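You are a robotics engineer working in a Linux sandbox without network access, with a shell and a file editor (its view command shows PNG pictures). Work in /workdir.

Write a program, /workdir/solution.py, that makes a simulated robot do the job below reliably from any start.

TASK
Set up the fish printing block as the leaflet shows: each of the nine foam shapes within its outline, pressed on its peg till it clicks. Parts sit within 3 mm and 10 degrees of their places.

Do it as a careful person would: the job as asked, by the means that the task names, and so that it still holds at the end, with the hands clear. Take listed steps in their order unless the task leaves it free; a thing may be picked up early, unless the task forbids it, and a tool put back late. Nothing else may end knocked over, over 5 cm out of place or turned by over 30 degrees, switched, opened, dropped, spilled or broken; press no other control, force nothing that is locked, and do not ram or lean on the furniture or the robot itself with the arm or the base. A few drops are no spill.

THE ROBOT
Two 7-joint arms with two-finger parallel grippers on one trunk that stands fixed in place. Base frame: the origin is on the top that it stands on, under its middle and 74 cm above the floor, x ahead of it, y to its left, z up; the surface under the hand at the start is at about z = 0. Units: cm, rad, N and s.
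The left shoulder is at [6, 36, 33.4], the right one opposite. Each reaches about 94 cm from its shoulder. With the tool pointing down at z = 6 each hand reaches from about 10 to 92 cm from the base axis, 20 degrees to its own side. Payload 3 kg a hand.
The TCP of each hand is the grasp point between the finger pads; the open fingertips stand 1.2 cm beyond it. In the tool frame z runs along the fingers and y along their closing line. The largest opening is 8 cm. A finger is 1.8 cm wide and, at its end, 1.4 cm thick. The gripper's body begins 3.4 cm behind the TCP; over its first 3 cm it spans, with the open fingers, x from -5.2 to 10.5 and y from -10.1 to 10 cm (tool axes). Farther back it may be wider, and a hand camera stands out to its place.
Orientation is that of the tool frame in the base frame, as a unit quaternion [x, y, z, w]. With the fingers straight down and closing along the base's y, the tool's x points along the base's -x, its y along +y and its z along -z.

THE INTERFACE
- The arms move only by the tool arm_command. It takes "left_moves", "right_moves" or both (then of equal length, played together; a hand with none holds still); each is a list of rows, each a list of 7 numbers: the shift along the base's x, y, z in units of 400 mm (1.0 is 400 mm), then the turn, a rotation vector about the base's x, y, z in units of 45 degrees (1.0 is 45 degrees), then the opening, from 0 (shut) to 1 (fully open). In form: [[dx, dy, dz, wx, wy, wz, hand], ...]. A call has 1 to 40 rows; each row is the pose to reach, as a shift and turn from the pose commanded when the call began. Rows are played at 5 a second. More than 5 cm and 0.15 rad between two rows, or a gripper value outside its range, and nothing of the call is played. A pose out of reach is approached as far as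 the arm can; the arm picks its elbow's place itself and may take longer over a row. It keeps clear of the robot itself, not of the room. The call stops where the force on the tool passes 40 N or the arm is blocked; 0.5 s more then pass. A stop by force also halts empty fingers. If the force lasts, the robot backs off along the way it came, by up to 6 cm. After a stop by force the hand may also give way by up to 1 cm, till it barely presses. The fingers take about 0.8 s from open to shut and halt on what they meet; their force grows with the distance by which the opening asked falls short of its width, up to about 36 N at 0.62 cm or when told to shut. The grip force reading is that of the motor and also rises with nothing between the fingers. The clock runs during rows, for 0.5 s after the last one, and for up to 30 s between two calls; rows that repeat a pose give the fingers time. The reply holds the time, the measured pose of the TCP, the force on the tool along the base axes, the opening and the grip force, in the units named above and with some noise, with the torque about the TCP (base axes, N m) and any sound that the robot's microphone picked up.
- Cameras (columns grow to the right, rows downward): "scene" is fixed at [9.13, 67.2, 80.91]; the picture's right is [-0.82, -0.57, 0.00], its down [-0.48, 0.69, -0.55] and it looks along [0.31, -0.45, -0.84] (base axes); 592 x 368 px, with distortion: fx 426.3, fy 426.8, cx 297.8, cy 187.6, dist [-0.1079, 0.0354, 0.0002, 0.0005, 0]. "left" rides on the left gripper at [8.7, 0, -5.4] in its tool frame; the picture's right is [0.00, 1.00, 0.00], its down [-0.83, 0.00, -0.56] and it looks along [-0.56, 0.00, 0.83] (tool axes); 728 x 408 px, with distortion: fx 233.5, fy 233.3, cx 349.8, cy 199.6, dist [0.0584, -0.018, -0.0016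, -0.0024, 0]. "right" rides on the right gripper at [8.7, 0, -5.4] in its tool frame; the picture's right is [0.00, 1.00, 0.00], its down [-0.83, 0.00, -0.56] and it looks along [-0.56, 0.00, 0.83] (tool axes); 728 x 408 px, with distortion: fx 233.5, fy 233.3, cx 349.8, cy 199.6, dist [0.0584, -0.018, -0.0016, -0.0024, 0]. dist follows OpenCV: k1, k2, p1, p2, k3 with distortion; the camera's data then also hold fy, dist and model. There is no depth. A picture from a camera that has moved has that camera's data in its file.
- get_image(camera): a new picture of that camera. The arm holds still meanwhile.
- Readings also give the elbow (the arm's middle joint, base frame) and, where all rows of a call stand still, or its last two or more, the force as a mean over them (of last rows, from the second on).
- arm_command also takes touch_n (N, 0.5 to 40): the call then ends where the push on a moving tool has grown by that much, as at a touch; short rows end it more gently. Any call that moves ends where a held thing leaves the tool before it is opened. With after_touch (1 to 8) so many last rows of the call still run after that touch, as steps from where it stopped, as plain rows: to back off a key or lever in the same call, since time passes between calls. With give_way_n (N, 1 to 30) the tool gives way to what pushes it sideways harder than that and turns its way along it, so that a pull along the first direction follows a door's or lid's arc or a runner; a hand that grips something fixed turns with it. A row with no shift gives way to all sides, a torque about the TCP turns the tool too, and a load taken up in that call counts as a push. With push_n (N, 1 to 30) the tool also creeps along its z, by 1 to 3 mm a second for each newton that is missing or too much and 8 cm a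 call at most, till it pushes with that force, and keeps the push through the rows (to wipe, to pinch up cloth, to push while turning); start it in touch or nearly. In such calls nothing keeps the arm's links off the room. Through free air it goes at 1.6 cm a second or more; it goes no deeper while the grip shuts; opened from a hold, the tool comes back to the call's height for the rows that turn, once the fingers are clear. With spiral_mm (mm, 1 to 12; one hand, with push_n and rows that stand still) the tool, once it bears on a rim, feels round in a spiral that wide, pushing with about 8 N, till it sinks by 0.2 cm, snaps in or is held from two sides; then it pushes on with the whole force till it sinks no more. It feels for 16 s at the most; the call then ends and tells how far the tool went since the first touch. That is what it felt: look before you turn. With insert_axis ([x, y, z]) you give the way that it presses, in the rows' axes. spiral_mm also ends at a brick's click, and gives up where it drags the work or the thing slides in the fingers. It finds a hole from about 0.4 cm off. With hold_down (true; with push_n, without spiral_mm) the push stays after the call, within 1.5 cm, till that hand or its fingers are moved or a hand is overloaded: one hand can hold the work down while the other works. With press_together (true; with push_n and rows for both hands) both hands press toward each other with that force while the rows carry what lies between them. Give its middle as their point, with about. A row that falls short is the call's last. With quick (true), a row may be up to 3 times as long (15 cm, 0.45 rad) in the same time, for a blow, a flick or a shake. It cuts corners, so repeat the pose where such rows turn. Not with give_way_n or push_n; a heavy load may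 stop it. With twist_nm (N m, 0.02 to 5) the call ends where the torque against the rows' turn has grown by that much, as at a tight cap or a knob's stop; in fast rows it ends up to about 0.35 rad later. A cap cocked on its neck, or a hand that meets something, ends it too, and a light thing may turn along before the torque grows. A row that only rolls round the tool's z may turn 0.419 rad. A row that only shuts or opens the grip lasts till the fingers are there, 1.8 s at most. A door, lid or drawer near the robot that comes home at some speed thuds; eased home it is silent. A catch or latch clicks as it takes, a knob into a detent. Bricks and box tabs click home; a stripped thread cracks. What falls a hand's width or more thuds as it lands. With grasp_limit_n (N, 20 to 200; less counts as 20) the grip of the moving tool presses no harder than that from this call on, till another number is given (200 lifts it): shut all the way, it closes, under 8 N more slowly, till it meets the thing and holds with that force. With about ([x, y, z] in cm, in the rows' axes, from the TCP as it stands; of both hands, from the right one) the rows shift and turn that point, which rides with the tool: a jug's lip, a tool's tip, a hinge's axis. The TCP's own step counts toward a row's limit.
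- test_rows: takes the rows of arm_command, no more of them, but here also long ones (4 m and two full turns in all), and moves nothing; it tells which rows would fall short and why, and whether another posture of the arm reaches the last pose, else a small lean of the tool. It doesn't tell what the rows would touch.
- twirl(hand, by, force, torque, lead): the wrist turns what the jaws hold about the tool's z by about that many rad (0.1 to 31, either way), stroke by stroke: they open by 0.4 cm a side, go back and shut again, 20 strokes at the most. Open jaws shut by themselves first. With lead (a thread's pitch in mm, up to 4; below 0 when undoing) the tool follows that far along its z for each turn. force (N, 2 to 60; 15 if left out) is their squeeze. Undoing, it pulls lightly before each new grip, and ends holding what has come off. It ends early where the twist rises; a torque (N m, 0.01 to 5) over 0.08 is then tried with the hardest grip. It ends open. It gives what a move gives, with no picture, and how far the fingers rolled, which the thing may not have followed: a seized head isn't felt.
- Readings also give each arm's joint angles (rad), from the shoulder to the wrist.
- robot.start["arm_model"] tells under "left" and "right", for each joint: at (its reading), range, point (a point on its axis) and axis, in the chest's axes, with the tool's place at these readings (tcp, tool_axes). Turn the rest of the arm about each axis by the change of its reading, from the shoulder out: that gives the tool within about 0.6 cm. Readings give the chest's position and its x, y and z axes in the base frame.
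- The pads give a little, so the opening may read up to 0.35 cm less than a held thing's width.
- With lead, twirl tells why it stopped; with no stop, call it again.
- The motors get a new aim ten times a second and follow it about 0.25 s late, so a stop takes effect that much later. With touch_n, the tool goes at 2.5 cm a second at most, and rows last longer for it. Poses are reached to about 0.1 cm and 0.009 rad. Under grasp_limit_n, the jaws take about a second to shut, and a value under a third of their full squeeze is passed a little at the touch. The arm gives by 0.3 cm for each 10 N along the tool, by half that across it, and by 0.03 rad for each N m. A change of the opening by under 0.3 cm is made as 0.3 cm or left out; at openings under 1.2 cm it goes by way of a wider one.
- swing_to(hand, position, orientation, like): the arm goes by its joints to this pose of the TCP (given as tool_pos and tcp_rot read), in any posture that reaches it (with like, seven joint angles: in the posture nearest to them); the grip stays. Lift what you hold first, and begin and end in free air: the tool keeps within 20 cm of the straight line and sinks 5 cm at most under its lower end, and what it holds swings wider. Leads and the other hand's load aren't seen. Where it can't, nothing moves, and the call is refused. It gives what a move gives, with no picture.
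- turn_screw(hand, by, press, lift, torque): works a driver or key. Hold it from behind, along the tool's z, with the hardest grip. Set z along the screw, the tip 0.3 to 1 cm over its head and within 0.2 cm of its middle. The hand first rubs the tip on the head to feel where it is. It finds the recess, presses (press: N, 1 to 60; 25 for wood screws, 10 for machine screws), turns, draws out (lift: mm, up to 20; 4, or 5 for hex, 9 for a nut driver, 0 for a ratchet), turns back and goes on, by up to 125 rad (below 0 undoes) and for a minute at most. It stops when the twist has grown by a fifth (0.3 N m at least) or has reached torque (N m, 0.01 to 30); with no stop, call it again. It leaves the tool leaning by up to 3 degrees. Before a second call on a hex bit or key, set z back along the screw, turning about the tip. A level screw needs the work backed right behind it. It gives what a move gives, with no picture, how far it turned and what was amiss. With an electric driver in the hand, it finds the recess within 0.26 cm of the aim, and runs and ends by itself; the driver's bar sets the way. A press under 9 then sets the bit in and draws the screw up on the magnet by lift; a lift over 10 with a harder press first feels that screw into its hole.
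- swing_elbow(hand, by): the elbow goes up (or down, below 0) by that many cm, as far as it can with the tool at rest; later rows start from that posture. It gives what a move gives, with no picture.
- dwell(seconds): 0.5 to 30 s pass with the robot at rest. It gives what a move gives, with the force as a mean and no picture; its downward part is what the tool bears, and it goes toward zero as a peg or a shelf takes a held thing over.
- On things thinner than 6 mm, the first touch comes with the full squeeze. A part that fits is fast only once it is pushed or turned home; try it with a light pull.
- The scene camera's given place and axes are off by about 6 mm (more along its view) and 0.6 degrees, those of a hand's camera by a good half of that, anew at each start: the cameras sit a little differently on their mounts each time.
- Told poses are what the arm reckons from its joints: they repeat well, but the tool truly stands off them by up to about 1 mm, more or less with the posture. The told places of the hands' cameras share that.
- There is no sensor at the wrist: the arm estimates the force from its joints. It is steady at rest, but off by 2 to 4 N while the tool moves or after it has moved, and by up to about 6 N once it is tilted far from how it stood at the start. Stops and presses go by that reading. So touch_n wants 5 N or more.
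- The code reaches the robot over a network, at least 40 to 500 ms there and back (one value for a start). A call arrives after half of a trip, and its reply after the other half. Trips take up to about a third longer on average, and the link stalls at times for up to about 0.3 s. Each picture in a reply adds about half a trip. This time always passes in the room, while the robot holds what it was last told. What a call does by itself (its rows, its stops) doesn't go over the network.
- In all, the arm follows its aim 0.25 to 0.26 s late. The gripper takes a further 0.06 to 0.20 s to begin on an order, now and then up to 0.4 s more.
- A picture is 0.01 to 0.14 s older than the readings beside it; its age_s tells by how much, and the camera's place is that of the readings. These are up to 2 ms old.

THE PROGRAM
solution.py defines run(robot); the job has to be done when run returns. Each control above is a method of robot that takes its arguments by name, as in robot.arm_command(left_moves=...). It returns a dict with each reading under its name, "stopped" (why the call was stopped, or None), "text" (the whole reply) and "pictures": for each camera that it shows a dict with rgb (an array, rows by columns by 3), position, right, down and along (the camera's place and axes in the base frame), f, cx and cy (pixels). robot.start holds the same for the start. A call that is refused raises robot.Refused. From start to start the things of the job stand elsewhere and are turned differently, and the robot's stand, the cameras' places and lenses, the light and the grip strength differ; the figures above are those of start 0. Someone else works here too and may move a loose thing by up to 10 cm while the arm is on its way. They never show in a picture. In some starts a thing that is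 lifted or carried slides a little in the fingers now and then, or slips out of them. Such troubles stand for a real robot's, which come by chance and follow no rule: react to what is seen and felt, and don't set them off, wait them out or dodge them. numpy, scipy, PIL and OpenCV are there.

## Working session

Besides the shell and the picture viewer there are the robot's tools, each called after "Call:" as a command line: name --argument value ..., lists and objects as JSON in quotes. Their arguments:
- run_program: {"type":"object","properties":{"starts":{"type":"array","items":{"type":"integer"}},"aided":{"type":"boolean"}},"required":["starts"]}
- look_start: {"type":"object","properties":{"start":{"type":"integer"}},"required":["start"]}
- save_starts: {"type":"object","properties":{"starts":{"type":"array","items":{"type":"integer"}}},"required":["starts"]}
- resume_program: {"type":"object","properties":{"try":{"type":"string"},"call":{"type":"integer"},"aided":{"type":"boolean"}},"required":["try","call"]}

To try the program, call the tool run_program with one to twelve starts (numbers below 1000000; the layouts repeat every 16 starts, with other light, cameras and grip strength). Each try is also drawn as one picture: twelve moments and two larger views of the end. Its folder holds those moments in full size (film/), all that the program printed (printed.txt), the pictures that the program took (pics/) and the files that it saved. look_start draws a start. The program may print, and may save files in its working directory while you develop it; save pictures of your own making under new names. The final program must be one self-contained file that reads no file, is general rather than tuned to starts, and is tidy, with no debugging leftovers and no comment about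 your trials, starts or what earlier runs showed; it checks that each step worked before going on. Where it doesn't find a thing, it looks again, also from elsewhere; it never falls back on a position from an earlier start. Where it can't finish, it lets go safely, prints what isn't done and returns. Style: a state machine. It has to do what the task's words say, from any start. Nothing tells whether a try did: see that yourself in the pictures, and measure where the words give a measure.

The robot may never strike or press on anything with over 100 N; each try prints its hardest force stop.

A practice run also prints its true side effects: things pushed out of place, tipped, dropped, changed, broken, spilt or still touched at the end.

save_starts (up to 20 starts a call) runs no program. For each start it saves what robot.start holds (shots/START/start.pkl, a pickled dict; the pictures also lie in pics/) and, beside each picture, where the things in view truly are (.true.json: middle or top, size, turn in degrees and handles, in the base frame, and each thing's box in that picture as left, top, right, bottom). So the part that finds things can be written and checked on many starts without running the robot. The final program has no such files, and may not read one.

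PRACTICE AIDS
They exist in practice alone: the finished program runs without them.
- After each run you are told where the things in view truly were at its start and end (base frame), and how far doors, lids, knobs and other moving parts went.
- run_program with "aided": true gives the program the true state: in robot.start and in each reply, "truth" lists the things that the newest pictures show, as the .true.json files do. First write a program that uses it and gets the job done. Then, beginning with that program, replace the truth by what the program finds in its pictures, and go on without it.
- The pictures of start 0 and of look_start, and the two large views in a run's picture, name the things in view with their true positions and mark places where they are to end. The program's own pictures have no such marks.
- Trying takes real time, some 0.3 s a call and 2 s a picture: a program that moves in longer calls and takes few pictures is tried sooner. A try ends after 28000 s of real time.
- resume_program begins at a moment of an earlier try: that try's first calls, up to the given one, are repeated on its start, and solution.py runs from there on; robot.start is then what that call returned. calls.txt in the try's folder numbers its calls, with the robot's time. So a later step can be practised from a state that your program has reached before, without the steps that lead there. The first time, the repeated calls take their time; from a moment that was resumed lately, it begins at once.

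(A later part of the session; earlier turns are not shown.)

```bash
cd /workdir; cat dev/p1_model.py dev/p3_arm.py
```

```text
"""Sets up the fish printing block: nine foam shapes, each pressed on its peg in the leaflet's order.

Units are cm, rad and N. A pose is a 4 x 4 matrix. The frame of a shape has its origin under the
middle of its socket and the axes that the block has once the shape is in place.
"""
from copy import copy
from dataclasses import dataclass
from itertools import product

import cv2
import numpy as np
from scipy.ndimage import gaussian_filter1d
from scipy.spatial.transform import Rotation

# ---------------------------------------------------------------------------------------------
# Geometry
# ---------------------------------------------------------------------------------------------


def flat_pose(x=0.0, y=0.0, z=0.0, yaw=0.0):
    c, s = np.cos(yaw), np.sin(yaw)
    return np.array([[c, -s, 0, x], [s, c, 0, y], [0, 0, 1, z], [0, 0, 0, 1.0]])


def twist_pose(twist):
    """The pose of a shift (first three numbers) and a rotation vector (last three)."""
    pose = np.eye(4)
    pose[:3, :3] = cv2.Rodrigues(np.array(twist[3:], float))[0]
    pose[:3, 3] = twist[:3]
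    return pose


def turn_of(matrix):
    return Rotation.from_matrix(matrix[:3, :3]).as_rotvec()


def inverse(pose):
    result = np.eye(4)
    result[:3, :3] = pose[:3, :3].T
    result[:3, 3] = -pose[:3, :3].T @ pose[:3, 3]
    return result


def carry(pose, points):
    return np.asarray(points, float) @ pose[:3, :3].T + pose[:3, 3]


def raised(pose, height):
    return flat_pose(z=height) @ pose


def yaw_of(pose):
    return np.arctan2(pose[1, 0], pose[0, 0])


def tilt_of(pose):
    return np.arccos(np.clip(pose[2, 2], -1, 1))


def poses_agree(first, second, shift, turn):
    between = inverse(first) @ second
    return np.linalg.norm(between[:3, 3]) < shift and np.linalg.norm(turn_of(between)) < turn


def wrap(angle, period=2 * np.pi):
    return (angle + period / 2) % period - period / 2


def at_height(points, z):
    points = np.asarray(points, float)
    return np.concatenate([points, np.full(points.shape[:-1] + (1,), z)], axis=-1)


def unit(vectors):
    return vectors / np.maximum(np.linalg.norm(vectors, axis=-1, keepdims=True), 1e-9)


def rectangle(x0, x1, y0, y1):
    return np.array([(x0, y0), (x1, y0), (x1, y1), (x0, y1)], float)


def circle(x, y, radius, corners=24):
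    angles = np.arange(corners) * 2 * np.pi / corners
    return np.c_[x + radius * np.cos(angles), y + radius * np.sin(angles)]


def outward_normals(polygon):
    along = unit(np.roll(polygon, -1, axis=0) - polygon)
    return np.c_[along[:, 1], -along[:, 0]]


def grown(polygon, margin):
    after = outward_normals(polygon)
    before = np.roll(after, 1, axis=0)
    return polygon + margin * (before + after) / (1 + (before * after).sum(1))[:, None]


def polygon_distance(polygon, points):
    """How far points lie outside a convex, anticlockwise polygon (below 0: inside)."""
    normals = outward_normals(polygon)
    return (points[..., :2] @ normals.T - (normals * polygon).sum(1)).max(-1)


def polygon_gap(first, second):
    """How far apart two convex, anticlockwise polygons are at the least (below 0: they overlap)."""
    def beyond(polygon, points):
        normals = outward_normals(polygon)
        return ((points @ normals.T).min(0) - (normals * polygon).sum(1)).max()

    return max(beyond(first, second), beyond(second, first))


def footprint(pose, polygon):
    return carry(pose, at_height(polygon, 0.0))[:, :2]


def hull_of(points):
    """Indices of the points on their convex hull, anticlockwise."""
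    return cv2.convexHull(np.float32(np.round(points[:, :2], 3)), returnPoints=False)[:, 0]


def edge_samples(polygon, spacing, inset):
    """Points along a polygon, kept off its corners, with the outward normal at each."""
    points, normals = [], []
    ends = np.roll(polygon, -1, axis=0)
    for start, end, normal in zip(polygon, ends, outward_normals(polygon)):
        length = np.linalg.norm(end - start)
        free = min(inset / length, 0.25)
        count = max(1, int(round(length * (1 - 2 * free) / spacing)))
        share = free + (1 - 2 * free) * (np.arange(count) + 0.5) / count
        points.append(start + share[:, None] * (end - start))
        normals.append(np.tile(normal, (count, 1)))
    return np.vstack(points), np.vstack(normals)


def solve(residuals, start, spread, noise, rounds=4):
    """Robust Gauss-Newton. Each unknown has a prior about 0 with the given spread (0: fixed)."""
    x = np.array(start, float)
    spread = np.asarray(spread, float)
    free = np.flatnonzero(spread > 0)
    for _ in range(rounds):
        r = residuals(x)
        jacobian = np.array([(residuals(x + 1e-4 * np.eye(len(x))[i]) - r) / 1e-4 for i in free]).T
        scale = max(noise, 1.5 * np.median(np.abs(r)))
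        weights = 1 / (1 + (r / (2 * scale)) ** 2) / scale ** 2
        prior = 1 / spread[free] ** 2
        normal = jacobian.T @ (weights[:, None] * jacobian) + np.diag(prior)
        x[free] -= np.linalg.solve(normal, jacobian.T @ (weights * r) + prior * x[free])
    return x


# ---------------------------------------------------------------------------------------------
# The printing set
# ---------------------------------------------------------------------------------------------

BOARD = rectangle(-13.5, 13.5, -8.5, 8.5)
BOARD_HEIGHT = 2.6
PEG_WIDTH, PEG_HEIGHT = 0.9, 0.8
THICKNESS = 1.7
SEAM_HEIGHT, TOP_INSET = 1.2, 0.12
LEAFLET_WIDTH, LEAFLET_DEPTH, LEAFLET_HEIGHT, LEAFLET_LEAN = 42.0, 19.3, 26.5, 0.5


@dataclass(eq=False)
class Shape:
    """A foam shape. Its tint is (log R/G, log B/G) against the table's; its sides show a swell beyond its outline."""
    name: str
    outline: np.ndarray
    period: float
    tint: tuple
    grips: list
    swell: float = 0.0

    def __post_init__(self):
        self.shown = grown(self.outline, self.swell)
        self.corners = np.vstack([at_height(self.shown, 0.0), at_height(self.shown, SEAM_HEIGHT),
                                  at_height(grown(self.shown, -TOP_INSET), THICKNESS)])
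        moments = cv2.moments(np.float32(self.outline))
        self.middle = np.array([moments["m10"] / moments["m00"], moments["m01"] / moments["m00"], THICKNESS / 2])
        sides = outward_normals(self.outline)
        self.normals = np.vstack([at_height(sides, 0.0), (0, 0, -1), (0, 0, 1)])
        self.offsets = np.r_[(sides * self.outline).sum(1), 0.0, THICKNESS]
        self.turns = np.arange(0, 2 * np.pi - 0.01, self.period or np.pi / 9)

    def lowest(self, pose):
        return carry(pose, self.corners)[:, 2].min()

    def resting_face(self, pose):
        """The normal of the face that the shape falls on when it is let go in this pose."""
        downward = np.maximum(-self.normals @ pose[2, :3], 1e-6)
        return self.normals[((self.offsets - self.normals @ self.middle) / downward).argmin()]

    def settled(self, pose, level):
        """The pose in which the shape comes to rest on a surface at that level."""
        normal = pose[:3, :3] @ self.resting_face(pose)
        turn = unit(np.cross(normal, (0, 0, -1))) * np.arccos(np.clip(-normal[2], -1, 1))
        middle = flat_pose(*carry(pose, self.middle))
        pose = middle @ twist_pose(np.r_[0, 0, 0, turn]) @ inverse(middle) @ pose
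        return raised(pose, level - self.lowest(pose))

    def turned_like(self, pose, other):
        """Of the poses in which the shape looks the same, the one nearest to another."""
        between = inverse(pose) @ other
        difference = np.arctan2(between[1, 0] - between[0, 1], between[0, 0] + between[1, 1])
        return pose @ flat_pose(yaw=difference - wrap(difference, self.period) if self.period else difference)


@dataclass(eq=False)
class Place:
    """An outline on the block, with its peg."""
    shape: Shape
    peg: tuple

    def __post_init__(self):
        self.pose = flat_pose(*self.peg)
        self.outline = self.shape.outline + self.peg


def body_slice(x0, x1, peg):
    """A slice of the fish's body, whose back and belly are parabolas."""
    x = np.linspace(x0, x1, 4)
    half = 2.8 * (1 - (x / 9) ** 2)
    return np.vstack([np.c_[x, -half], np.c_[x, half][::-1]]) - (peg, 0)


def parallelogram(length, height, shear):
    return np.array([(-length - shear, -height), (length - shear, -height),
                     (length + shear, height), (-length + shear, height)]) / 2


# A grip is (direction of the closing line in degrees, shift of the fingers across that line).
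FULL, HALF = 2 * np.pi, np.pi
HEAD = Shape("head", body_slice(-8.4, -4.9, -6.2), FULL, (0.61, -0.60), [(0, 0.0), (90, -0.9)], 0.015)
TAIL = Shape("tail", np.array([(-2.1, -1.2), (2.1, -2.7), (2.1, 2.7), (-2.1, 1.2)]), FULL, (0.22, 1.0),
             [(0, 0.0), (90, -1.7)])
YELLOW = Shape("yellow stripe", body_slice(-4.4, -1.7, -3.05), FULL, (-0.06, -1.24), [(90, -0.95), (0, 0.0)])
RED = Shape("red stripe", body_slice(-1.2, 1.2, 0.0), HALF, (1.0, 0.17), [(90, 0.0), (0, 0.0)])
GREEN = Shape("green stripe", body_slice(1.7, 5.6, 3.65), FULL, (-0.98, -0.46), [(90, 1.35), (0, 0.0)], 0.005)
SMALL_FIN = Shape("small fin", parallelogram(2.8, 2.4, -1.2), HALF, (0.28, 0.43), [(26.6, -0.45), (90, 0.0)], 0.012)
LARGE_FIN = Shape("large fin", parallelogram(4.6, 2.6, 1.4), HALF, (-1.17, 0.22), [(-28.3, 0.65), (90, 0.0)], 0.008)
BUBBLE = Shape("bubble", circle(0, 0, 1.3), 0.0, (-0.72, 0.84), [(0, 0.0)], 0.022)
SHAPES = [HEAD, TAIL, YELLOW, RED, GREEN, SMALL_FIN, LARGE_FIN, BUBBLE]

# In the order of the leaflet's steps.
PLACES = [Place(HEAD, (-6.2, 0.0)), Place(TAIL, (8.2, 0.0)), Place(YELLOW, (-3.05, 0.0)), Place(RED, (0.0, 0.0)),
          Place(GREEN, (3.65, 0.0)), Place(SMALL_FIN, (0.4, -4.6)), Place(LARGE_FIN, (0.4, 4.7)),
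          Place(BUBBLE, (-11.0, 3.1)), Place(BUBBLE, (-7.8, 5.8))]

# ---------------------------------------------------------------------------------------------
# The arms
# ---------------------------------------------------------------------------------------------

DOWN = np.diag([-1.0, 1.0, -1.0, 1.0])
CAMERA_IN_TOOL = np.array([8.7, 0.0, -5.4])
CAMERA_TILT = np.radians(34.2)
FULL_OPENING = 8.0
FINGER_WIDTH, FINGER_THICKNESS, FINGER_REACH = 1.8, 1.4, 1.2

# A link's ball: the joint that it starts from, its shift along each joint's axis, its radius.
LINK_BALLS = np.array([
    (0, 33, 0, 0, 0, 0, 0, 0, 9.0), (0, 26, 0, 0, 0, 0, 0, 0, 7.5), (0, 19, 0, 0, 0, 0, 0, 0, 6.5),
    (0, 11, 0, 0, 0, 0, 0, 0, 6.5), (0, 0, 7, 0, 0, 0, 0, 0, 6.0), (0, 0, 0, 0, 0, 0, 0, 0, 6.0),
    (0, 0, -7, 0, 0, 0, 0, 0, 6.0), (0, 0, 0, -11, 0, 0, 0, 0, 6.5), (0, 0, 0, -21, 0, 0, 0, 0, 6.5),
    (3, 0, 0, 0, 6, 0, 0, 0, 7.0), (3, 0, 0, 0, -6, 0, 0, 0, 7.0), (4, 0, 0, 0, 0, 28, 0, 0, 7.0),
    (4, 0, 0, 0, 0, 18, 0, 0, 7.5), (4, 0, 0, 0, 0, 9, 7, 0, 5.0), (4, 0, 0, 0, 0, 9, -7, 0, 5.0),
    (4, 0, 0, 0, 0, 0, 8, 0, 5.0), (4, 0, 0, 0, 0, 0, -8, 0, 6.2), (4, 0, 0, 0, 0, 0, 0, 0, 6.0),
    (6, 0, 0, 0, 0, 0, 0, 14, 5.5), (6, 0, 0, 0, 0, 0, 0, 8, 5.5), (6, 0, 0, 0, 0, 0, 0, 2, 5.0)])
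# A ball of the hand: its middle in the tool frame, its radius. The last one holds the fingertips and their load.
HAND_BALLS = np.array([(x, y, -5.0, 1.6) for x in (-1.0, 1.0) for y in (-9.0, 9.0)]
                      + [(x, y, -5.2, 1.8) for x in (-1.5, 1.5) for y in (-4.5, 0.0, 4.5)]
                      + [(0, -8.0, -8.0, 2.8), (0, 8.0, -8.0, 2.8), (-3.5, 0, -7.5, 2.0), (8.9, 0, -6.0, 2.6),
                         (5.5, 0, -12.0, 3.2), (-5.0, 0, -12.0, 3.0), (0, 0, -1.5, 3.6)])
RADII = np.r_[LINK_BALLS[:, -1], HAND_BALLS[:, -1]]
UPPER_ARM, LOWER_ARM, WRIST_AND_HAND = slice(0, 9), slice(9, None), slice(17, None)


def tool_pose(position, yaw=0.0, tilt=0.0):
    """The tool pointing down, with its camera tilted toward the vertical, then turned by yaw."""
    return flat_pose(*position, yaw) @ twist_pose([0, 0, 0, 0, tilt, 0]) @ DOWN


def viewing_pose(target, distance, yaw=0.0, tilt=CAMERA_TILT):
    """The tool pose at which the hand camera looks straight at the target."""
    offset = CAMERA_IN_TOOL + distance * np.array([-np.sin(CAMERA_TILT), 0, np.cos(CAMERA_TILT)])
    return tool_pose(target, yaw, tilt) @ flat_pose(*-offset)


def camera_pose(picture):
    pose = flat_pose(*picture["position"])
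    pose[:3, :3] = Rotation.from_matrix(np.array([picture["right"], picture["down"], picture["along"]]).T).as_matrix()
    return pose


def rotations(axis, angles):
    x, y, z = axis
    cross = np.array([[0, -z, y], [z, 0, -x], [-y, x, 0]])
    return np.eye(3) + np.multiply.outer(np.sin(angles), cross) + np.multiply.outer(1 - np.cos(angles), cross @ cross)


def turned(matrices, vectors):
    return (matrices @ np.asarray(vectors)[..., None])[..., 0]


def angle_about(axis, start, end):
    """The turn about an axis that brings one vector toward another."""
    return np.arctan2(np.cross(start, end) @ axis, (start * end).sum(-1) - (start @ axis) * (end @ axis))


def angles_about_two(first, second, start, end, branch):
    """Turns about two crossing axes (the second one acts first) from one vector to another, and if they exist."""
    cosine, across = first @ second, np.cross(first, second)
    a = (end @ first - cosine * (start @ second)) / (1 - cosine ** 2)
    b = (start @ second - cosine * (end @ first)) / (1 - cosine ** 2)
    square = ((start * start).sum(-1) - a * a - b * b - 2 * a * b * cosine) / (across @ across)
    between = (a[:, None] * first + b[:, None] * second
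               + (branch * np.sqrt(np.maximum(square, 0)))[:, None] * across)
    return angle_about(first, between, end), angle_about(second, start, between), square > -1e-3


class Chain:
    """An arm's kinematics: three axes meet at the shoulder, the fifth and sixth at the wrist."""

    ROOM = np.array([0.15, 0.15, 0.15, 0.06, 0.15, 0.12, 0.2])
    ROLLS = np.r_[0.0, np.outer(np.r_[0.05, 0.12, np.arange(0.25, 3.1, 0.2)], (1, -1)).ravel()]

    def __init__(self, model, chest):
        self.zero = np.array(model["at"], float)
        self.low, self.high = np.array(model["range"], float).T
        self.points = np.array(model["point"], float) + chest
        self.axes = unit(np.array(model["axis"], float))
        self.tool = flat_pose(*(np.array(model["tcp"]) + chest))
        self.tool[:3, :3] = Rotation.from_matrix(np.array(model["tool_axes"]).T).as_matrix()
        self.shoulder, self.wrist = self.points[0], self.points[4]
        self.straight_wrist = wrap(self.zero[5] + angle_about(self.axes[5], self.axes[6], self.axes[4]), np.pi)

    def forward(self, joints):
        """The tool's pose, and a point and the axis of each joint, for a posture or an array of them."""
        pose = np.tile(np.eye(4), joints.shape[:-1] + (1, 1))
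        rotation, shift = pose[..., :3, :3], pose[..., :3, 3]
        points, axes = np.empty((2,) + joints.shape + (3,))
        for i, (point, axis) in enumerate(zip(self.points, self.axes)):
            points[..., i, :], axes[..., i, :] = rotation @ point + shift, rotation @ axis
            rotation[:] = rotation @ rotations(axis, joints[..., i] - self.zero[i])
            shift[:] = points[..., i, :] - rotation @ point
        return pose @ self.tool, points, axes

    def balls(self, joints):
        """The middles of the balls that enclose the arm."""
        pose, points, axes = self.forward(joints)
        links = points[..., LINK_BALLS[:, 0].astype(int), :] - np.sign(self.axes[0, 2]) * LINK_BALLS[:, 1:8] @ axes
        hand = HAND_BALLS[:, :3] @ pose[..., :3, :3].swapaxes(-1, -2) + pose[..., None, :3, 3]
        return np.concatenate([links, hand], axis=-2)

    def leeways(self, joints):
        """How far each joint is from its limits, and the wrist from straight, as shares of the room to keep."""
        return np.concatenate([np.minimum(joints - self.low, self.high - joints) / self.ROOM,
                               np.abs(joints[..., 5:6] - self.straight_wrist) / 0.18], axis=-1)

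    def leeway(self, joints):
        return self.leeways(joints).min(-1)

    def follow(self, joints, target):
        """The posture in which a short straight move to the target ends, or None."""
        joints = np.array(joints, float)
        for _ in range(25):
            pose, points, axes = self.forward(joints)
            error = np.r_[(target[:3, 3] - pose[:3, 3]) / 30, turn_of(target @ inverse(pose))]
            if np.abs(error).max() < 2e-3:
                return joints if self.leeway(joints) > 0.5 else None
            jacobian = np.hstack([np.cross(axes, pose[:3, 3] - points) / 30, axes]).T
            step = jacobian.T @ np.linalg.solve(jacobian @ jacobian.T + 1e-3 * np.eye(6), error)
            joints += step * min(1.0, 0.15 / np.abs(step).max())
        return None

    def awkwardness(self, joints):
        """0 for an upright arm with room in all joints."""
        tight = np.maximum(2.5 - self.leeways(joints), 0)
        stretch = np.maximum(1.0 - joints[..., 3], 0)
        return 0.8 * joints[..., 2] ** 2 + 0.25 * joints[..., 4] ** 2 + 0.25 * (tight ** 2).sum(-1) + 4 * stretch ** 2

    def postures(self, target):
        """The postures that reach a pose, the least awkward first."""
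        axes, shoulder, wrist = self.axes, self.shoulder, self.wrist
        offset, reference = target[:3, 3] - shoulder, self.points[6] - wrist
        swivel = np.arctan2(offset[1], offset[0]) - np.arctan2(reference[1], reference[0])
        plain_roll = (yaw_of(target) - yaw_of(self.tool) - swivel) * np.sign(axes[6, 2])
        roll = np.tile(plain_roll + self.ROLLS, 4)
        wrist_branch, shoulder_branch = np.repeat([(1, 1), (1, -1), (-1, 1), (-1, -1)], len(self.ROLLS), axis=0).T
        whole = target @ inverse(self.tool)
        unroll = rotations(axes[6], -roll)
        rotation = whole[:3, :3] @ unroll
        span = carry(whole, self.points[6] + turned(unroll, wrist - self.points[6])) - shoulder

        fore, upper = wrist - self.points[3], shoulder - self.points[3]
        lengths = np.linalg.norm([fore, upper], axis=1)
        cosine = (lengths @ lengths - (span * span).sum(1)) / (2 * lengths.prod())
        bend = angle_about(axes[3], fore, upper) - np.arccos(np.clip(cosine, -1, 1))
        seen = turned(rotations(axes[3], -bend), upper) - fore
        fifth, sixth, exists = angles_about_two(axes[4], axes[5], turned(rotation.transpose(0, 2, 1), -span), seen,
                                                wrist_branch)
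        rest = rotation @ (rotations(axes[3], bend) @ rotations(axes[4], fifth)
                           @ rotations(axes[5], sixth)).transpose(0, 2, 1)
        first, second, _ = angles_about_two(axes[0], axes[1], np.tile(axes[2], (len(roll), 1)), rest @ axes[2],
                                            shoulder_branch)
        last = (rotations(axes[0], first) @ rotations(axes[1], second)).transpose(0, 2, 1) @ rest
        third = angle_about(axes[2], axes[1], last @ axes[1])

        middle = (self.low + self.high) / 2
        joints = middle + wrap(self.zero + np.c_[first, second, third, bend, fifth, sixth, roll] - middle)
        joints = joints[exists & (np.abs(cosine) < 0.995) & (self.leeway(joints) >= 1) & (np.abs(joints[:, 2]) < 1.4)]
        return joints[np.argsort(self.awkwardness(joints))]


class Setback(Exception):
    """A step did not go as it should."""


class Refusal(Setback):
    """The robot turned a call down, and nothing moved."""


class Link:
    """The robot with its latest readings."""

    def __init__(self, robot):
        self.robot = robot
        self.readings = dict(robot.start)

    def call(self, control, **arguments):
        try:
            reply = getattr(self.robot, control)(**arguments)
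        except self.robot.Refused as refusal:
            raise Refusal(f"{control} was refused: {refusal}") from refusal
        self.readings.update(reply)
        return reply


class Arm:
    def __init__(self, link, side):
        self.link, self.side = link, side
        self.chain = Chain(link.readings["arm_model"][side], np.array(link.readings["chest position"]))
        self.outward = np.sign(self.chain.shoulder[1])
        self.rest = self.chain.postures(tool_pose((39, 51 * self.outward, 50)))[0]
        self.asked_opening = FULL_OPENING
        self.mount = inverse(self.pose) @ camera_pose(link.readings["pictures"][side])
        self.calibrated = False
        self.table_tint = None
        self.level = 0.0
        self.unreached = []

    def reading(self, name):
        return np.array(self.link.readings[f"{self.side}_{name}"], float)

    @property
    def pose(self):
        pose = flat_pose(*self.reading("tool_pos"))
        pose[:3, :3] = Rotation.from_quat(self.reading("tcp_rot")).as_matrix()
        return pose

    @property
    def joints(self):
        return self.reading("joint angles")

    @property
    def opening(self):
        return float(self.reading("opening"))

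    @property
    def push(self):
        return self.reading("ft_force")[2]

    def is_at(self, tool, shift=0.5, turn=0.04):
        return poses_agree(self.pose, tool, shift, turn)

    def balks_at(self, tool):
        """Whether the arm has already failed to come to much the same pose."""
        return any(poses_agree(tool, pose, 1.5, 0.2) for pose in self.unreached)

    def look(self):
        picture = self.link.call("get_image", camera=self.side)["pictures"][self.side]
        return View(picture, self.pose, self.mount, self.table_tint)

    def play(self, twists, **options):
        grip = float(np.clip(self.asked_opening / FULL_OPENING, 0, 1))
        rows = [(twist[:3] / 40).tolist() + (twist[3:] / (np.pi / 4)).tolist() + [grip] for twist in twists]
        return self.link.call("arm_command", **{f"{self.side}_moves": rows}, **options)

    def twist_to(self, tool):
        return np.r_[tool[:3, 3] - self.pose[:3, 3], turn_of(tool @ inverse(self.pose))]

    def move(self, tool, step=3.0, **options):
        """Goes to a pose along a straight line, in rows of the given length."""
        twist = self.twist_to(tool)
        count = max(np.linalg.norm(twist[:3]) / step, np.linalg.norm(twist[3:]) / 0.12, 1)
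        count = min(int(np.ceil(count)), 40)
        return self.play(np.linspace(0, twist, count + 1)[1:], **options)

    def rise(self, height):
        return self.move(raised(self.pose, max(height, 0)), step=2.0)

    def set_opening(self, opening):
        self.asked_opening = opening
        return self.play(np.zeros((2, 6)))

    def swing(self, joints):
        tool = self.chain.forward(joints)[0]
        return self.link.call("swing_to", hand=self.side, position=tool[:3, 3].tolist(), like=joints.tolist(),
                              orientation=Rotation.from_matrix(tool[:3, :3]).as_quat().tolist())
```

```bash
cd /workdir; cat dev/p4_plan.py
```

```text
# ---------------------------------------------------------------------------------------------
# Planning
# ---------------------------------------------------------------------------------------------

STAND_BALLS = np.array([(0, 0, 3, 5.0), (4.4, 1.3, 10, 2.4), (4.4, -1.3, 10, 2.4), (0, 0, 10, 3.5), (-7, 0, 10, 4.5)]
                       + [(1.9 - 0.17 * z, 0, z, 3.0) for z in range(15, 60, 4)])
TIP_HEIGHT = 0.45
RELEASE_HEIGHT = 0.45
RELEASE_OPENING = 0.6
PEG_OPENING = 2.0
PICK_HOVER, PUT_HOVER = 10.0, 7.0
LEANS = (-0.35, 0.0, 0.3, 0.6, 0.9)
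# A plan that costs less than the first is good enough; a stance that costs more than the second is a last resort.
EASY, CRAMPED = 4.5, 6.0
# A pad's face as a grid (x and z of the tool), with one more ring of points around it.
PAD_GRID = np.stack(np.meshgrid(np.linspace(-1.2, 1.2, 9), np.linspace(-0.9, 1.5, 9)), -1)


@dataclass(eq=False)
class Part:
    """A foam shape where it was last seen."""
    shape: Shape
    pose: np.ndarray
    sure: bool = True

    @property
    def middle(self):
        return carry(self.pose, self.shape.middle)

    @property
    def upright(self):
        return tilt_of(self.pose) < 0.06

    def distance(self, other):
        return np.linalg.norm(self.middle[:2] - other.middle[:2])


@dataclass(eq=False)
class Grip:
    """The tool's pose in a shape's frame and the shape's width between the pads. A firm one will do for the peg."""
    tool: np.ndarray
    width: float
    cost: float
    firm: bool = True


@dataclass(eq=False)
class Stance:
    """An arm's posture for a tool pose, and the one from which it comes down to it."""
    tool: np.ndarray
    joints: np.ndarray
    above: np.ndarray
    cost: float


@dataclass(eq=False)
class Plan:
    """How to take a part, and where to put it: on its peg, or aside. With nowhere to put it, it is toppled."""
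    arm: Arm
    part: Part
    grip: Grip
    opening: float
    pick: Stance
    put: Stance = None
    aside: bool = False


def tip_depth(lean):
    """How far the fingertips reach below the TCP."""
    return FINGER_REACH * np.cos(lean) + FINGER_WIDTH / 2 * abs(np.sin(lean))


def pinch(shape, tool):
    """Centres a tool pose on the shape. Gives it, the width held, and how badly the pads meet the shape."""
    normals = shape.normals @ tool[:3, :3]
    slopes = np.where(np.abs(normals[:, 1]) < 1e-6, 1e-6, normals[:, 1])
    bounds = (shape.offsets - shape.normals @ tool[:3, 3] - PAD_GRID @ normals[:, ::2].T) / slopes
    highs, lows = bounds[..., slopes > 0].min(-1), bounds[..., slopes < 0].max(-1)
    widths = highs - lows
    met = np.pad(widths[1:-1, 1:-1] > 0, 1)
    if met.sum() < 10:
        return tool, 0.0, np.inf
    high, low = highs[met].max(), lows[met].min()
    skew = high - low - widths[met].max()
    slants = np.array([highs[widths > 0].max() - high, low - lows[widths > 0].min()]) / 0.3
    return tool @ flat_pose(y=(high + low) / 2), high - low, 2 * skew + 14 * slants @ slants + 2 * (1 - met.sum() / 49)


def firm_grips(shape, leans=(0.0,)):
    """The shape's own grips, for when it lies flat and the right way up."""
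    grips = []
    for rank, (direction, shift) in enumerate(shape.grips):
        for flip, lean in product((0, np.pi), leans):
            position = (0, shift, TIP_HEIGHT + tip_depth(lean) - 0.45 * abs(np.sin(lean)))
            tool = flat_pose(yaw=np.radians(direction)) @ tool_pose(position, flip - np.pi / 2, lean)
            tool, width, _ = pinch(shape, tool)
            grips.append(Grip(tool, width, 0.5 * rank + 4 * abs(lean)))
    return grips


def release_lean(shape, tool):
    """The lean at which to let go of a gripped shape so that it ends the most nearly flat and upright, with a cost."""
    def cost(lean):
        pose = tool_pose((0, 0, 0), 0, lean) @ inverse(tool)
        face = shape.resting_face(pose)
        fall = np.arccos(np.clip(-pose[2, :3] @ face, -1, 1))
        return np.interp(face[2], (-1, 0, 1), (0, 3, 20)) + 8 * fall + abs(lean)

    return min((cost(lean), lean) for lean in np.arange(LEANS[0], LEANS[-1] + 0.01, 0.05))


def makeshift_grips(part):
    """Grips for a part that lies any way up. Those cost the least that let the hand turn it upright."""
    shape, floor = part.shape, part.shape.lowest(part.pose)
    axis = part.pose[:3, 2] if abs(part.pose[2, 2]) < 0.9 else part.pose[:3, 0]
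    grips = []
    for yaw, lean in product(np.arctan2(axis[1], axis[0]) + np.arange(24) * np.pi / 12, LEANS):
        turning, _ = release_lean(shape, inverse(part.pose) @ tool_pose((0, 0, 0), yaw, lean))
        for shift, height in product((0.0, -0.9, 0.9), (0.3, 0.9, 1.5, 2.3)):
            spot = part.middle[:2] + shift * np.array([np.cos(yaw), np.sin(yaw)])
            tool = tool_pose((*spot, floor + height + tip_depth(lean)), yaw, lean)
            tool, width, flaw = pinch(shape, inverse(part.pose) @ tool)
            if flaw < 6 and width < FULL_OPENING - 0.8:
                grips.append(Grip(tool, width, 1 + flaw + turning + abs(lean) + 0.3 * abs(shift), firm=False))
    return grips


def tipping(part):
    """For a part that stands on its side: the arc of a spot on its top as it tips on to its socket; its pose then."""
    shape, pose = part.shape, part.pose
    x, y, z = carry(pose, shape.middle * (1, 1, 0))
    edge = flat_pose(x, y, shape.lowest(pose), np.arctan2(-pose[1, 2], -pose[0, 2]))
    _, along, heights = carry(inverse(edge) @ pose, at_height(shape.outline, 0.0)).T
    top = along[heights > heights.max() - 0.1]
    spot = (-0.65, np.clip(0, top.min(), top.max()), heights.max())
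    balance = np.arctan2(THICKNESS / 2, z - edge[2, 3])
    arc = [carry(edge @ twist_pose([0, 0, 0, 0, angle, 0]), spot) for angle in np.linspace(0, balance + 0.25, 8)]
    return np.array(arc), edge @ twist_pose([0, 0, 0, 0, np.pi / 2, 0]) @ inverse(edge) @ pose


def finger_room(tool, width, opening, obstacles):
    """How near the fingers come to any of the obstacles (polygon, top) while they open or shut."""
    lean = np.arctan2(tool[2, 0], -tool[2, 2])
    flat = flat_pose(*tool[:2, 3], yaw=np.arctan2(-tool[0, 1], tool[1, 1]))
    tip = tool[2, 3] - tip_depth(lean)
    room = 3.0
    for polygon, top in obstacles:
        height = top - tip
        if height > -0.1 and polygon_distance(polygon, tool[:2, 3]) < 10:
            half = FINGER_WIDTH / 2 + 0.1 * max(height - 1.7, 0) + max(height, 1.0) * abs(np.tan(lean))
            outer = opening / 2 + FINGER_THICKNESS + 0.72 * max(height - 1.7 * np.cos(lean), 0)
            for near, far in ((width / 2, outer), (-outer, -width / 2)):
                room = min(room, polygon_gap(footprint(flat, rectangle(-half, half, near, far)), polygon))
    return room


def ball_gap(middles, radii, other_middles, other_radii):
    squares = ((middles ** 2).sum(-1)[..., None] + (other_middles ** 2).sum(-1)[..., None, :]
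               - 2 * middles @ other_middles.swapaxes(-1, -2))
    return (np.sqrt(np.maximum(squares, 0)) - radii[:, None] - other_radii).min((-1, -2))


def crowding(clearance):
    """The cost of coming that near to something."""
    return 0.2 * np.maximum(3 - clearance, 0) ** 2 + 10 * np.maximum(0.95 - clearance, 0)


def prism_of(points):
    """The outline and the top of a low thing."""
    return points[hull_of(points), :2], points[:, 2].max()


class Table:
    """What is known of the things on the table, and the ways for the arms among them."""

    def __init__(self, arms):
        self.arms = arms
        self.leaflet = None
        self.block = None
        self.loose = []
        self.covered = []
        self.random = np.random.default_rng(0)

    # What is where

    @property
    def level(self):
        return self.block[2, 3] - BOARD_HEIGHT

    def leaflet_distance(self, points):
        x, y, z = np.moveaxis(carry(inverse(self.leaflet), points), -1, 0)
        front = (LEAFLET_LEAN * z - x) / np.hypot(1, LEAFLET_LEAN)
        return np.max([front, x - LEAFLET_DEPTH, np.abs(y) - LEAFLET_WIDTH / 2, z - LEAFLET_HEIGHT], axis=0)

    def robot_distance(self, points):
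        """How far points on the table are from the feet of the stand and of the arms."""
        feet = [(np.zeros(2), 6.0)] + [(arm.chain.shoulder[:2], 10.0) for arm in self.arms]
        return np.min([np.linalg.norm(points[:, :2] - foot, axis=1) - radius for foot, radius in feet], axis=0)

    def loose_prisms(self, but=None):
        return [prism_of(carry(part.pose, part.shape.corners)) for part in self.loose if part is not but]

    def obstacles(self, but=None):
        """Outlines and tops of the low things."""
        things = self.loose_prisms(but) + [(footprint(self.block, BOARD), self.block[2, 3])]
        peg = rectangle(*PEG_WIDTH * np.array([-0.5, 0.5, -0.5, 0.5]))
        for place in PLACES:
            outline, height = (place.outline, THICKNESS) if place in self.covered else (peg + place.peg, PEG_HEIGHT)
            things.append((footprint(self.block, outline), self.block[2, 3] + height))
        return things

    def patches(self, view, shape):
        """The patches in a picture that may be a loose part of this shape."""
        found = []
        seated = [self.block @ place.pose for place in self.covered if place.shape is shape]
        for patch in patches_of(view, shape, seated):
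            x, y, _ = spot = view.on_plane(patch.middle, self.level + THICKNESS / 2)
            within = WORK_AREA[0] < x < WORK_AREA[1] and WORK_AREA[2] < y < WORK_AREA[3]
            on_leaflet = self.leaflet_distance(np.linspace(view.eye, spot, 60)).min() < 0.6
            if within and not on_leaflet and patch.area > 0.8 * view.scale_at(spot) ** 2:
                found.append(patch)
        return found

    def patch_near(self, view, shape, point):
        """The patch of this shape that lies nearest to a point and within 5 cm of it, or None."""
        def distance(patch):
            return np.linalg.norm(patch.middle - view.project(point)) / view.scale_at(point)

        return min((patch for patch in self.patches(view, shape) if distance(patch) < 5), key=distance, default=None)

    def sightings(self, view, shape):
        """The loose parts of a shape that a picture shows, the best first."""
        found = []
        for patch in self.patches(view, shape):
            spot = view.on_plane(patch.middle, self.block[2, 3] + THICKNESS / 2)
            on_block = polygon_distance(footprint(self.block, BOARD), spot) < 0
            pose = fit_lying(view, shape, patch, self.level + BOARD_HEIGHT * on_block)
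            found.append((silhouette_error(view, shape, pose, patch) + (on_block or not patch.whole), pose))
        return [Part(shape, pose, error < 1) for error, pose in sorted(found, key=lambda item: item[0]) if error < 8]

    def observe(self, view):
        """Brings the loose parts up to date with a picture."""
        loose = []
        for shape in SHAPES:
            count = sum(place.shape is shape and place not in self.covered for place in PLACES)
            seen = self.sightings(view, shape) if count else []
            known = sorted((part for part in self.loose if part.shape is shape),
                           key=lambda part: -min((part.distance(other) for other in seen), default=0))
            kept = []
            for part in sorted(seen + known, key=lambda part: not part.sure):
                if all(part.distance(other) > 2.4 for other in kept):
                    kept.append(part)
            loose += kept[:count]
        self.loose = loose

    # Where an arm can be

    def clearance(self, arm, joints, travelling=False, other_parked=False):
        """How far an arm keeps from the robot and the room, in a posture or an array of them."""
        balls = arm.chain.balls(joints)
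        other = next(other for other in self.arms if other is not arm)
        fixed = np.vstack([other.chain.balls(other.rest if other_parked else other.joints), STAND_BALLS[:, :3]])
        moving, radii = balls[..., LOWER_ARM, :], RADII[LOWER_ARM]
        bottoms = moving[..., 2] - radii
        hand, upper_arm = balls[..., WRIST_AND_HAND, :], balls[..., UPPER_ARM, :]
        gaps = [0.6 * ball_gap(moving, radii, fixed, np.r_[RADII, STAND_BALLS[:, 3]]),
                ball_gap(hand, RADII[WRIST_AND_HAND], upper_arm, RADII[UPPER_ARM])]
        if self.leaflet is None:
            gaps.append(bottoms.min(-1) - LEAFLET_HEIGHT)
        else:
            gaps.append((self.leaflet_distance(moving) - radii).min(-1) - 1.0)
        if travelling:
            gaps.append(bottoms.min(-1) - BOARD_HEIGHT - THICKNESS - 1.0)
        elif self.block is not None:
            heights = bottoms - self.level - 0.3
            for polygon, top in self.loose_prisms() + [(footprint(self.block, BOARD), self.block[2, 3] + THICKNESS)]:
                beside = polygon_distance(polygon, moving) - radii - 0.5
                heights = np.minimum(heights, np.maximum(bottoms - top, beside))
            gaps.append(5 * heights[..., :-1].min(-1))
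        return np.min(gaps, axis=0)

    def stance(self, arm, tool, rise=0.0):
        """The best posture for a tool pose that the arm can also leave straight upward, or None."""
        postures = arm.chain.postures(tool)
        if len(postures) == 0 or arm.balks_at(tool):
            return None
        clearances = self.clearance(arm, postures, other_parked=True)
        postures, clearances = postures[clearances > 0.3], clearances[clearances > 0.3]
        costs = arm.chain.awkwardness(postures) + crowding(clearances)
        best = None
        for index in np.argsort(costs)[:8]:
            if best and best.cost < costs[index] + 0.5:
                break
            joints = postures[index]
            above = arm.chain.follow(joints, raised(tool, rise))
            if above is not None and arm.chain.leeway(above) > 0.9:
                clearance = self.clearance(arm, np.linspace(joints, above, 4), other_parked=True).min()
                cost = arm.chain.awkwardness(joints) + crowding(clearance)
                if clearance > 0.3 and (best is None or cost < best.cost):
                    best = Stance(tool, joints, above, cost)
        return best

    def route(self, arm, goal, roundabout=False):
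        """Postures between which the arm can swing freely to the goal, or None."""
        start = arm.joints
        at_start, at_goal = self.clearance(arm, np.array([start, goal]), travelling=True) - 0.3

        def free(first, last):
            way = np.linspace(*np.broadcast_arrays(first, last), 20)
            need = np.minimum(at_start + 3 * np.abs(way - start)[..., :6].max(-1),
                              at_goal + 3 * np.abs(way - goal)[..., :6].max(-1))
            return (self.clearance(arm, way, travelling=True) >= np.minimum(need, 3.0)).all(0)

        if not roundabout and free(start, goal):
            return [goal]
        for spread in (0.15, 0.3, 0.5, 0.8, 0.8)[roundabout:]:
            shares = self.random.uniform(0.1, 0.9, (120, 1))
            vias = start + shares * (goal - start) + self.random.normal(0, spread, (120, 7))
            vias = vias[(arm.chain.leeway(vias) > 1) & (self.clearance(arm, vias, travelling=True) > 3)]
            vias = vias[free(start, vias) & free(vias, goal)] if len(vias) else vias
            if len(vias):
                lengths = np.linalg.norm(vias - start, axis=1) + np.linalg.norm(vias - goal, axis=1)
                return [vias[lengths.argmin()], goal]
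        return None

    # How a part can be taken and put

    def opening_for(self, part, grip, tool):
        """The opening that leaves the fingers the most room on both sides, and that room."""
        obstacles = self.obstacles(but=part)
        openings = np.minimum(grip.width + np.array([2.4, 1.6, 1.1, 0.7]), FULL_OPENING)
        rooms = [min((opening - grip.width) / 2, finger_room(tool, grip.width, opening, obstacles))
                 for opening in openings]
        return openings[np.argmax(rooms)], max(rooms)

    def picks(self, arm, part, grip):
        """The ways to take a part with a grip: (cost, opening, stance)."""
        for turn in part.shape.turns if grip.firm else [0.0]:
            tool = part.pose @ flat_pose(yaw=turn) @ grip.tool
            opening, room = self.opening_for(part, grip, tool)
            stance = self.stance(arm, tool, PICK_HOVER) if room > 0.15 else None
            if stance:
                yield stance.cost + grip.cost + 3 * max(0.8 - room, 0), opening, stance

    def puts(self, arm, place, grip):
        """The ways to set a part on its peg with a grip: (cost, stance)."""
        neighbours = [(footprint(self.block, other.outline), self.block[2, 3] + THICKNESS)
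                      for other in PLACES if other in self.covered + PLACES[:PLACES.index(place)]]
        for turn in place.shape.turns:
            tool = self.block @ place.pose @ flat_pose(z=RELEASE_HEIGHT, yaw=turn) @ grip.tool
            room = finger_room(tool, grip.width, grip.width + RELEASE_OPENING, neighbours)
            stance = self.stance(arm, tool, PUT_HOVER) if room > 0.1 else None
            if stance:
                yield stance.cost + 2 * max(0.8 - room, 0), stance

    def direct_plan(self, part, place):
        """The cost of the best plan that brings a part straight to its peg, and that plan."""
        best = (np.inf, None)
        for arm, grip in product(self.arms, firm_grips(part.shape)):
            puts = list(self.puts(arm, place, grip))
            picks = self.picks(arm, part, grip) if puts else ()
            for (pick_cost, opening, pick), (put_cost, put) in product(picks, puts):
                cost = pick_cost + put_cost + 0.15 * np.linalg.norm(pick.joints - put.joints)
                cost += 0.3 * np.linalg.norm(arm.pose[:3, 3] - pick.tool[:3, 3]) / 50
                if cost < best[0]:
                    best = (cost, Plan(arm, part, grip, opening, pick, put))
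        return best

    def toppling_plan(self, part):
        """The cost of the best plan that pushes over a part standing on its side on the table, and that plan."""
        best = (np.inf, None)
        if abs(part.pose[2, 2]) > 0.1 or abs(part.shape.lowest(part.pose) - self.level) > 0.3:
            return best
        arc, fallen = tipping(part)
        ahead, obstacles = -part.pose[:3, 2] * (1, 1, 0), self.obstacles(but=part)
        landing = min(polygon_gap(footprint(fallen, part.shape.outline), polygon) for polygon, _ in obstacles)
        for arm, (quarter, half) in product(self.arms, enumerate(2 * (FINGER_WIDTH / 2, FINGER_THICKNESS))):
            yaw = np.arctan2(ahead[1], ahead[0]) + quarter * np.pi / 2
            tool, last = (tool_pose(spot + half * ahead + (0, 0, FINGER_REACH), yaw) for spot in arc[[0, -1]])
            roomy = landing > 0.8 and finger_room(raised(last, -0.4), 0.0, 0.0, obstacles) > 0.2
            stance = self.stance(arm, tool, PICK_HOVER) if roomy else None
            if stance and stance.cost + half < best[0]:
                grip = Grip(inverse(part.pose) @ tool, 0.0, 0.0, firm=False)
                best = (stance.cost + half, Plan(arm, part, grip, 0.0, stance))
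        return best

    def takings(self, part, count):
        """The best ways to take a part so as to move it aside: (cost, arm, grip, opening, stance)."""
        grips = makeshift_grips(part) + (firm_grips(part.shape, LEANS[:-1]) if part.upright else [])
        options = []
        for grip in sorted(grips, key=lambda grip: grip.cost):
            if len(options) == count and grip.cost + 1 > options[-1][0]:
                break
            options += [(cost, arm, grip, opening, pick) for arm in self.arms
                        for cost, opening, pick in self.picks(arm, part, grip)]
            options = sorted(options, key=lambda option: option[0])[:count]
        return options

    def free_spots(self, part, near):
        """Bare places within both arms' reach, the best first."""
        spots = np.array(list(product(np.arange(20.0, 54, 3), np.arange(-36.0, 37, 3))))
        room = np.min([polygon_distance(polygon, spots) for polygon, _ in self.obstacles(but=part)]
                      + [self.leaflet_distance(at_height(spots, 0.0)) - 4], axis=0)
        reach = np.array([np.linalg.norm(spots - arm.chain.shoulder[:2], axis=1) for arm in self.arms])
        costs = (4 * np.maximum(8.5 - room, 0) + 2 * np.maximum(np.abs(reach - 54) - 19, 0).sum(0)
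                 + 0.2 * np.linalg.norm(spots - near[:2], axis=1))
        return [spots[index] for index in np.argsort(costs) if room[index] > 5.0]

    def onward_cost(self, part, pose, place):
        """The cost of going on with a part that is let go in that pose."""
        before, part.pose = part.pose, part.shape.settled(pose, self.level)
        if part.upright:
            cost = self.direct_plan(part, place)[0] if place else 0.0
        else:
            cost = self.toppling_plan(part)[0]
        part.pose = before
        return min(cost, 20.0)

    def put_aside(self, arm, part, grip, joints, place=None):
        """A stance to lay a part on the bare table (or None), after the cost of going on from there."""
        _, lean = release_lean(part.shape, grip.tool)
        depth = max(-part.shape.lowest(tool_pose((0, 0, 0), 0, lean) @ inverse(grip.tool)), tip_depth(lean) + 0.1)
        best = (np.inf, None)
        for spot in self.free_spots(part, arm.chain.forward(joints)[0][:3, 3])[:40:4]:
            tools = [tool_pose((*spot, self.level + depth), yaw, lean) for yaw in np.arange(8) * np.pi / 4]
            tools = [tool for tool in tools if self.opening_for(part, grip, tool)[1] > 0.35]
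            stances = filter(None, (self.stance(arm, tool, PICK_HOVER) for tool in tools))
            for stance in sorted(stances, key=lambda s: s.cost + 0.3 * np.linalg.norm(s.joints - joints))[:3]:
                cost = self.onward_cost(part, stance.tool @ inverse(grip.tool), place)
                if cost < best[0]:
                    best = (cost, stance)
                if cost < EASY:
                    return best
        return best

    def aside_plan(self, part, place=None):
        """The cost of the best plan that moves a part to a better spot, and that plan."""
        for cost, arm, grip, opening, pick in self.takings(part, 4):
            onward, put = self.put_aside(arm, part, grip, pick.joints, place)
            if put:
                return cost + onward + 1.5, Plan(arm, part, grip, opening, pick, put, aside=True)
        return np.inf, None

    def plan_for(self, parts, place):
        """The next plan that serves to bring one of these parts to the place, or None."""
        plans = [self.direct_plan(part, place) if part.upright else self.toppling_plan(part) for part in parts]
        if min(cost for cost, _ in plans) > EASY:
            plans += [self.aside_plan(part, place) for part in parts]
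        _, plan = min(plans, key=lambda item: item[0])
        for neighbour in self.loose:
            if plan is None and neighbour not in parts and min(map(neighbour.distance, parts)) < 8:
                plan = self.aside_plan(neighbour)[1]
        return plan

    # How the block can be brought within reach

    def reaches(self, places):
        """Whether the arms can get at each of these pegs without being cramped."""
        return all(any(cost < CRAMPED for arm, grip in product(self.arms, firm_grips(place.shape))
                       for cost, _ in self.puts(arm, place, grip)) for place in places)

    def helpful_shifts(self, places):
        """Shifts of the block over bare table that bring these pegs within reach, the shortest first."""
        rim, trial = footprint(self.block, BOARD), copy(self)
        for shift in np.vstack([circle(0, 0, length, 12) for length in (3.0, 4.5, 6.5, 9.0)]):
            trial.block = flat_pose(*shift) @ self.block
            bare = all(polygon_gap(rim + share * shift, polygon) >= min(polygon_gap(rim, polygon), 1.0)
                       for (polygon, _), share in product(self.loose_prisms(), (0.3, 0.6, 1.0)))
            border = at_height(edge_samples(rim + shift, 1.0, 0.0)[0], self.level)
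            if bare and self.leaflet_distance(border).min() > 1.0 and self.robot_distance(border).min() > 0:
                if trial.reaches(places):
                    yield shift

    def pulling_plan(self, places):
        """An arm, its stance on a free peg, and the shift that brings these pegs within reach; or None."""
        for shift in self.helpful_shifts(places):
            best = (np.inf, None)
            for arm, place, quarter in product(self.arms, places, range(4)):
                peg = carry(self.block, (*place.peg, FINGER_REACH + 0.2))
                tool = tool_pose(peg, yaw_of(self.block) + quarter * np.pi / 2)
                roomy = finger_room(tool, PEG_WIDTH + 0.6, PEG_OPENING, self.obstacles()) > 0.2
                first, last = (self.stance(arm, pose, PUT_HOVER) if roomy else None
                               for pose in (tool, flat_pose(*shift) @ tool))
                if first and last and arm.chain.follow(first.joints, last.tool) is not None:
                    ahead, beside, _ = carry(flat_pose(yaw=-np.arctan2(*shift[::-1])), peg - self.block[:3, 3])
                    cost = first.cost + last.cost + abs(beside) - 0.2 * ahead
                    if cost < best[0]:
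                        best = (cost, (arm, first, shift))
            if best[1]:
                return best[1]
        return None
```

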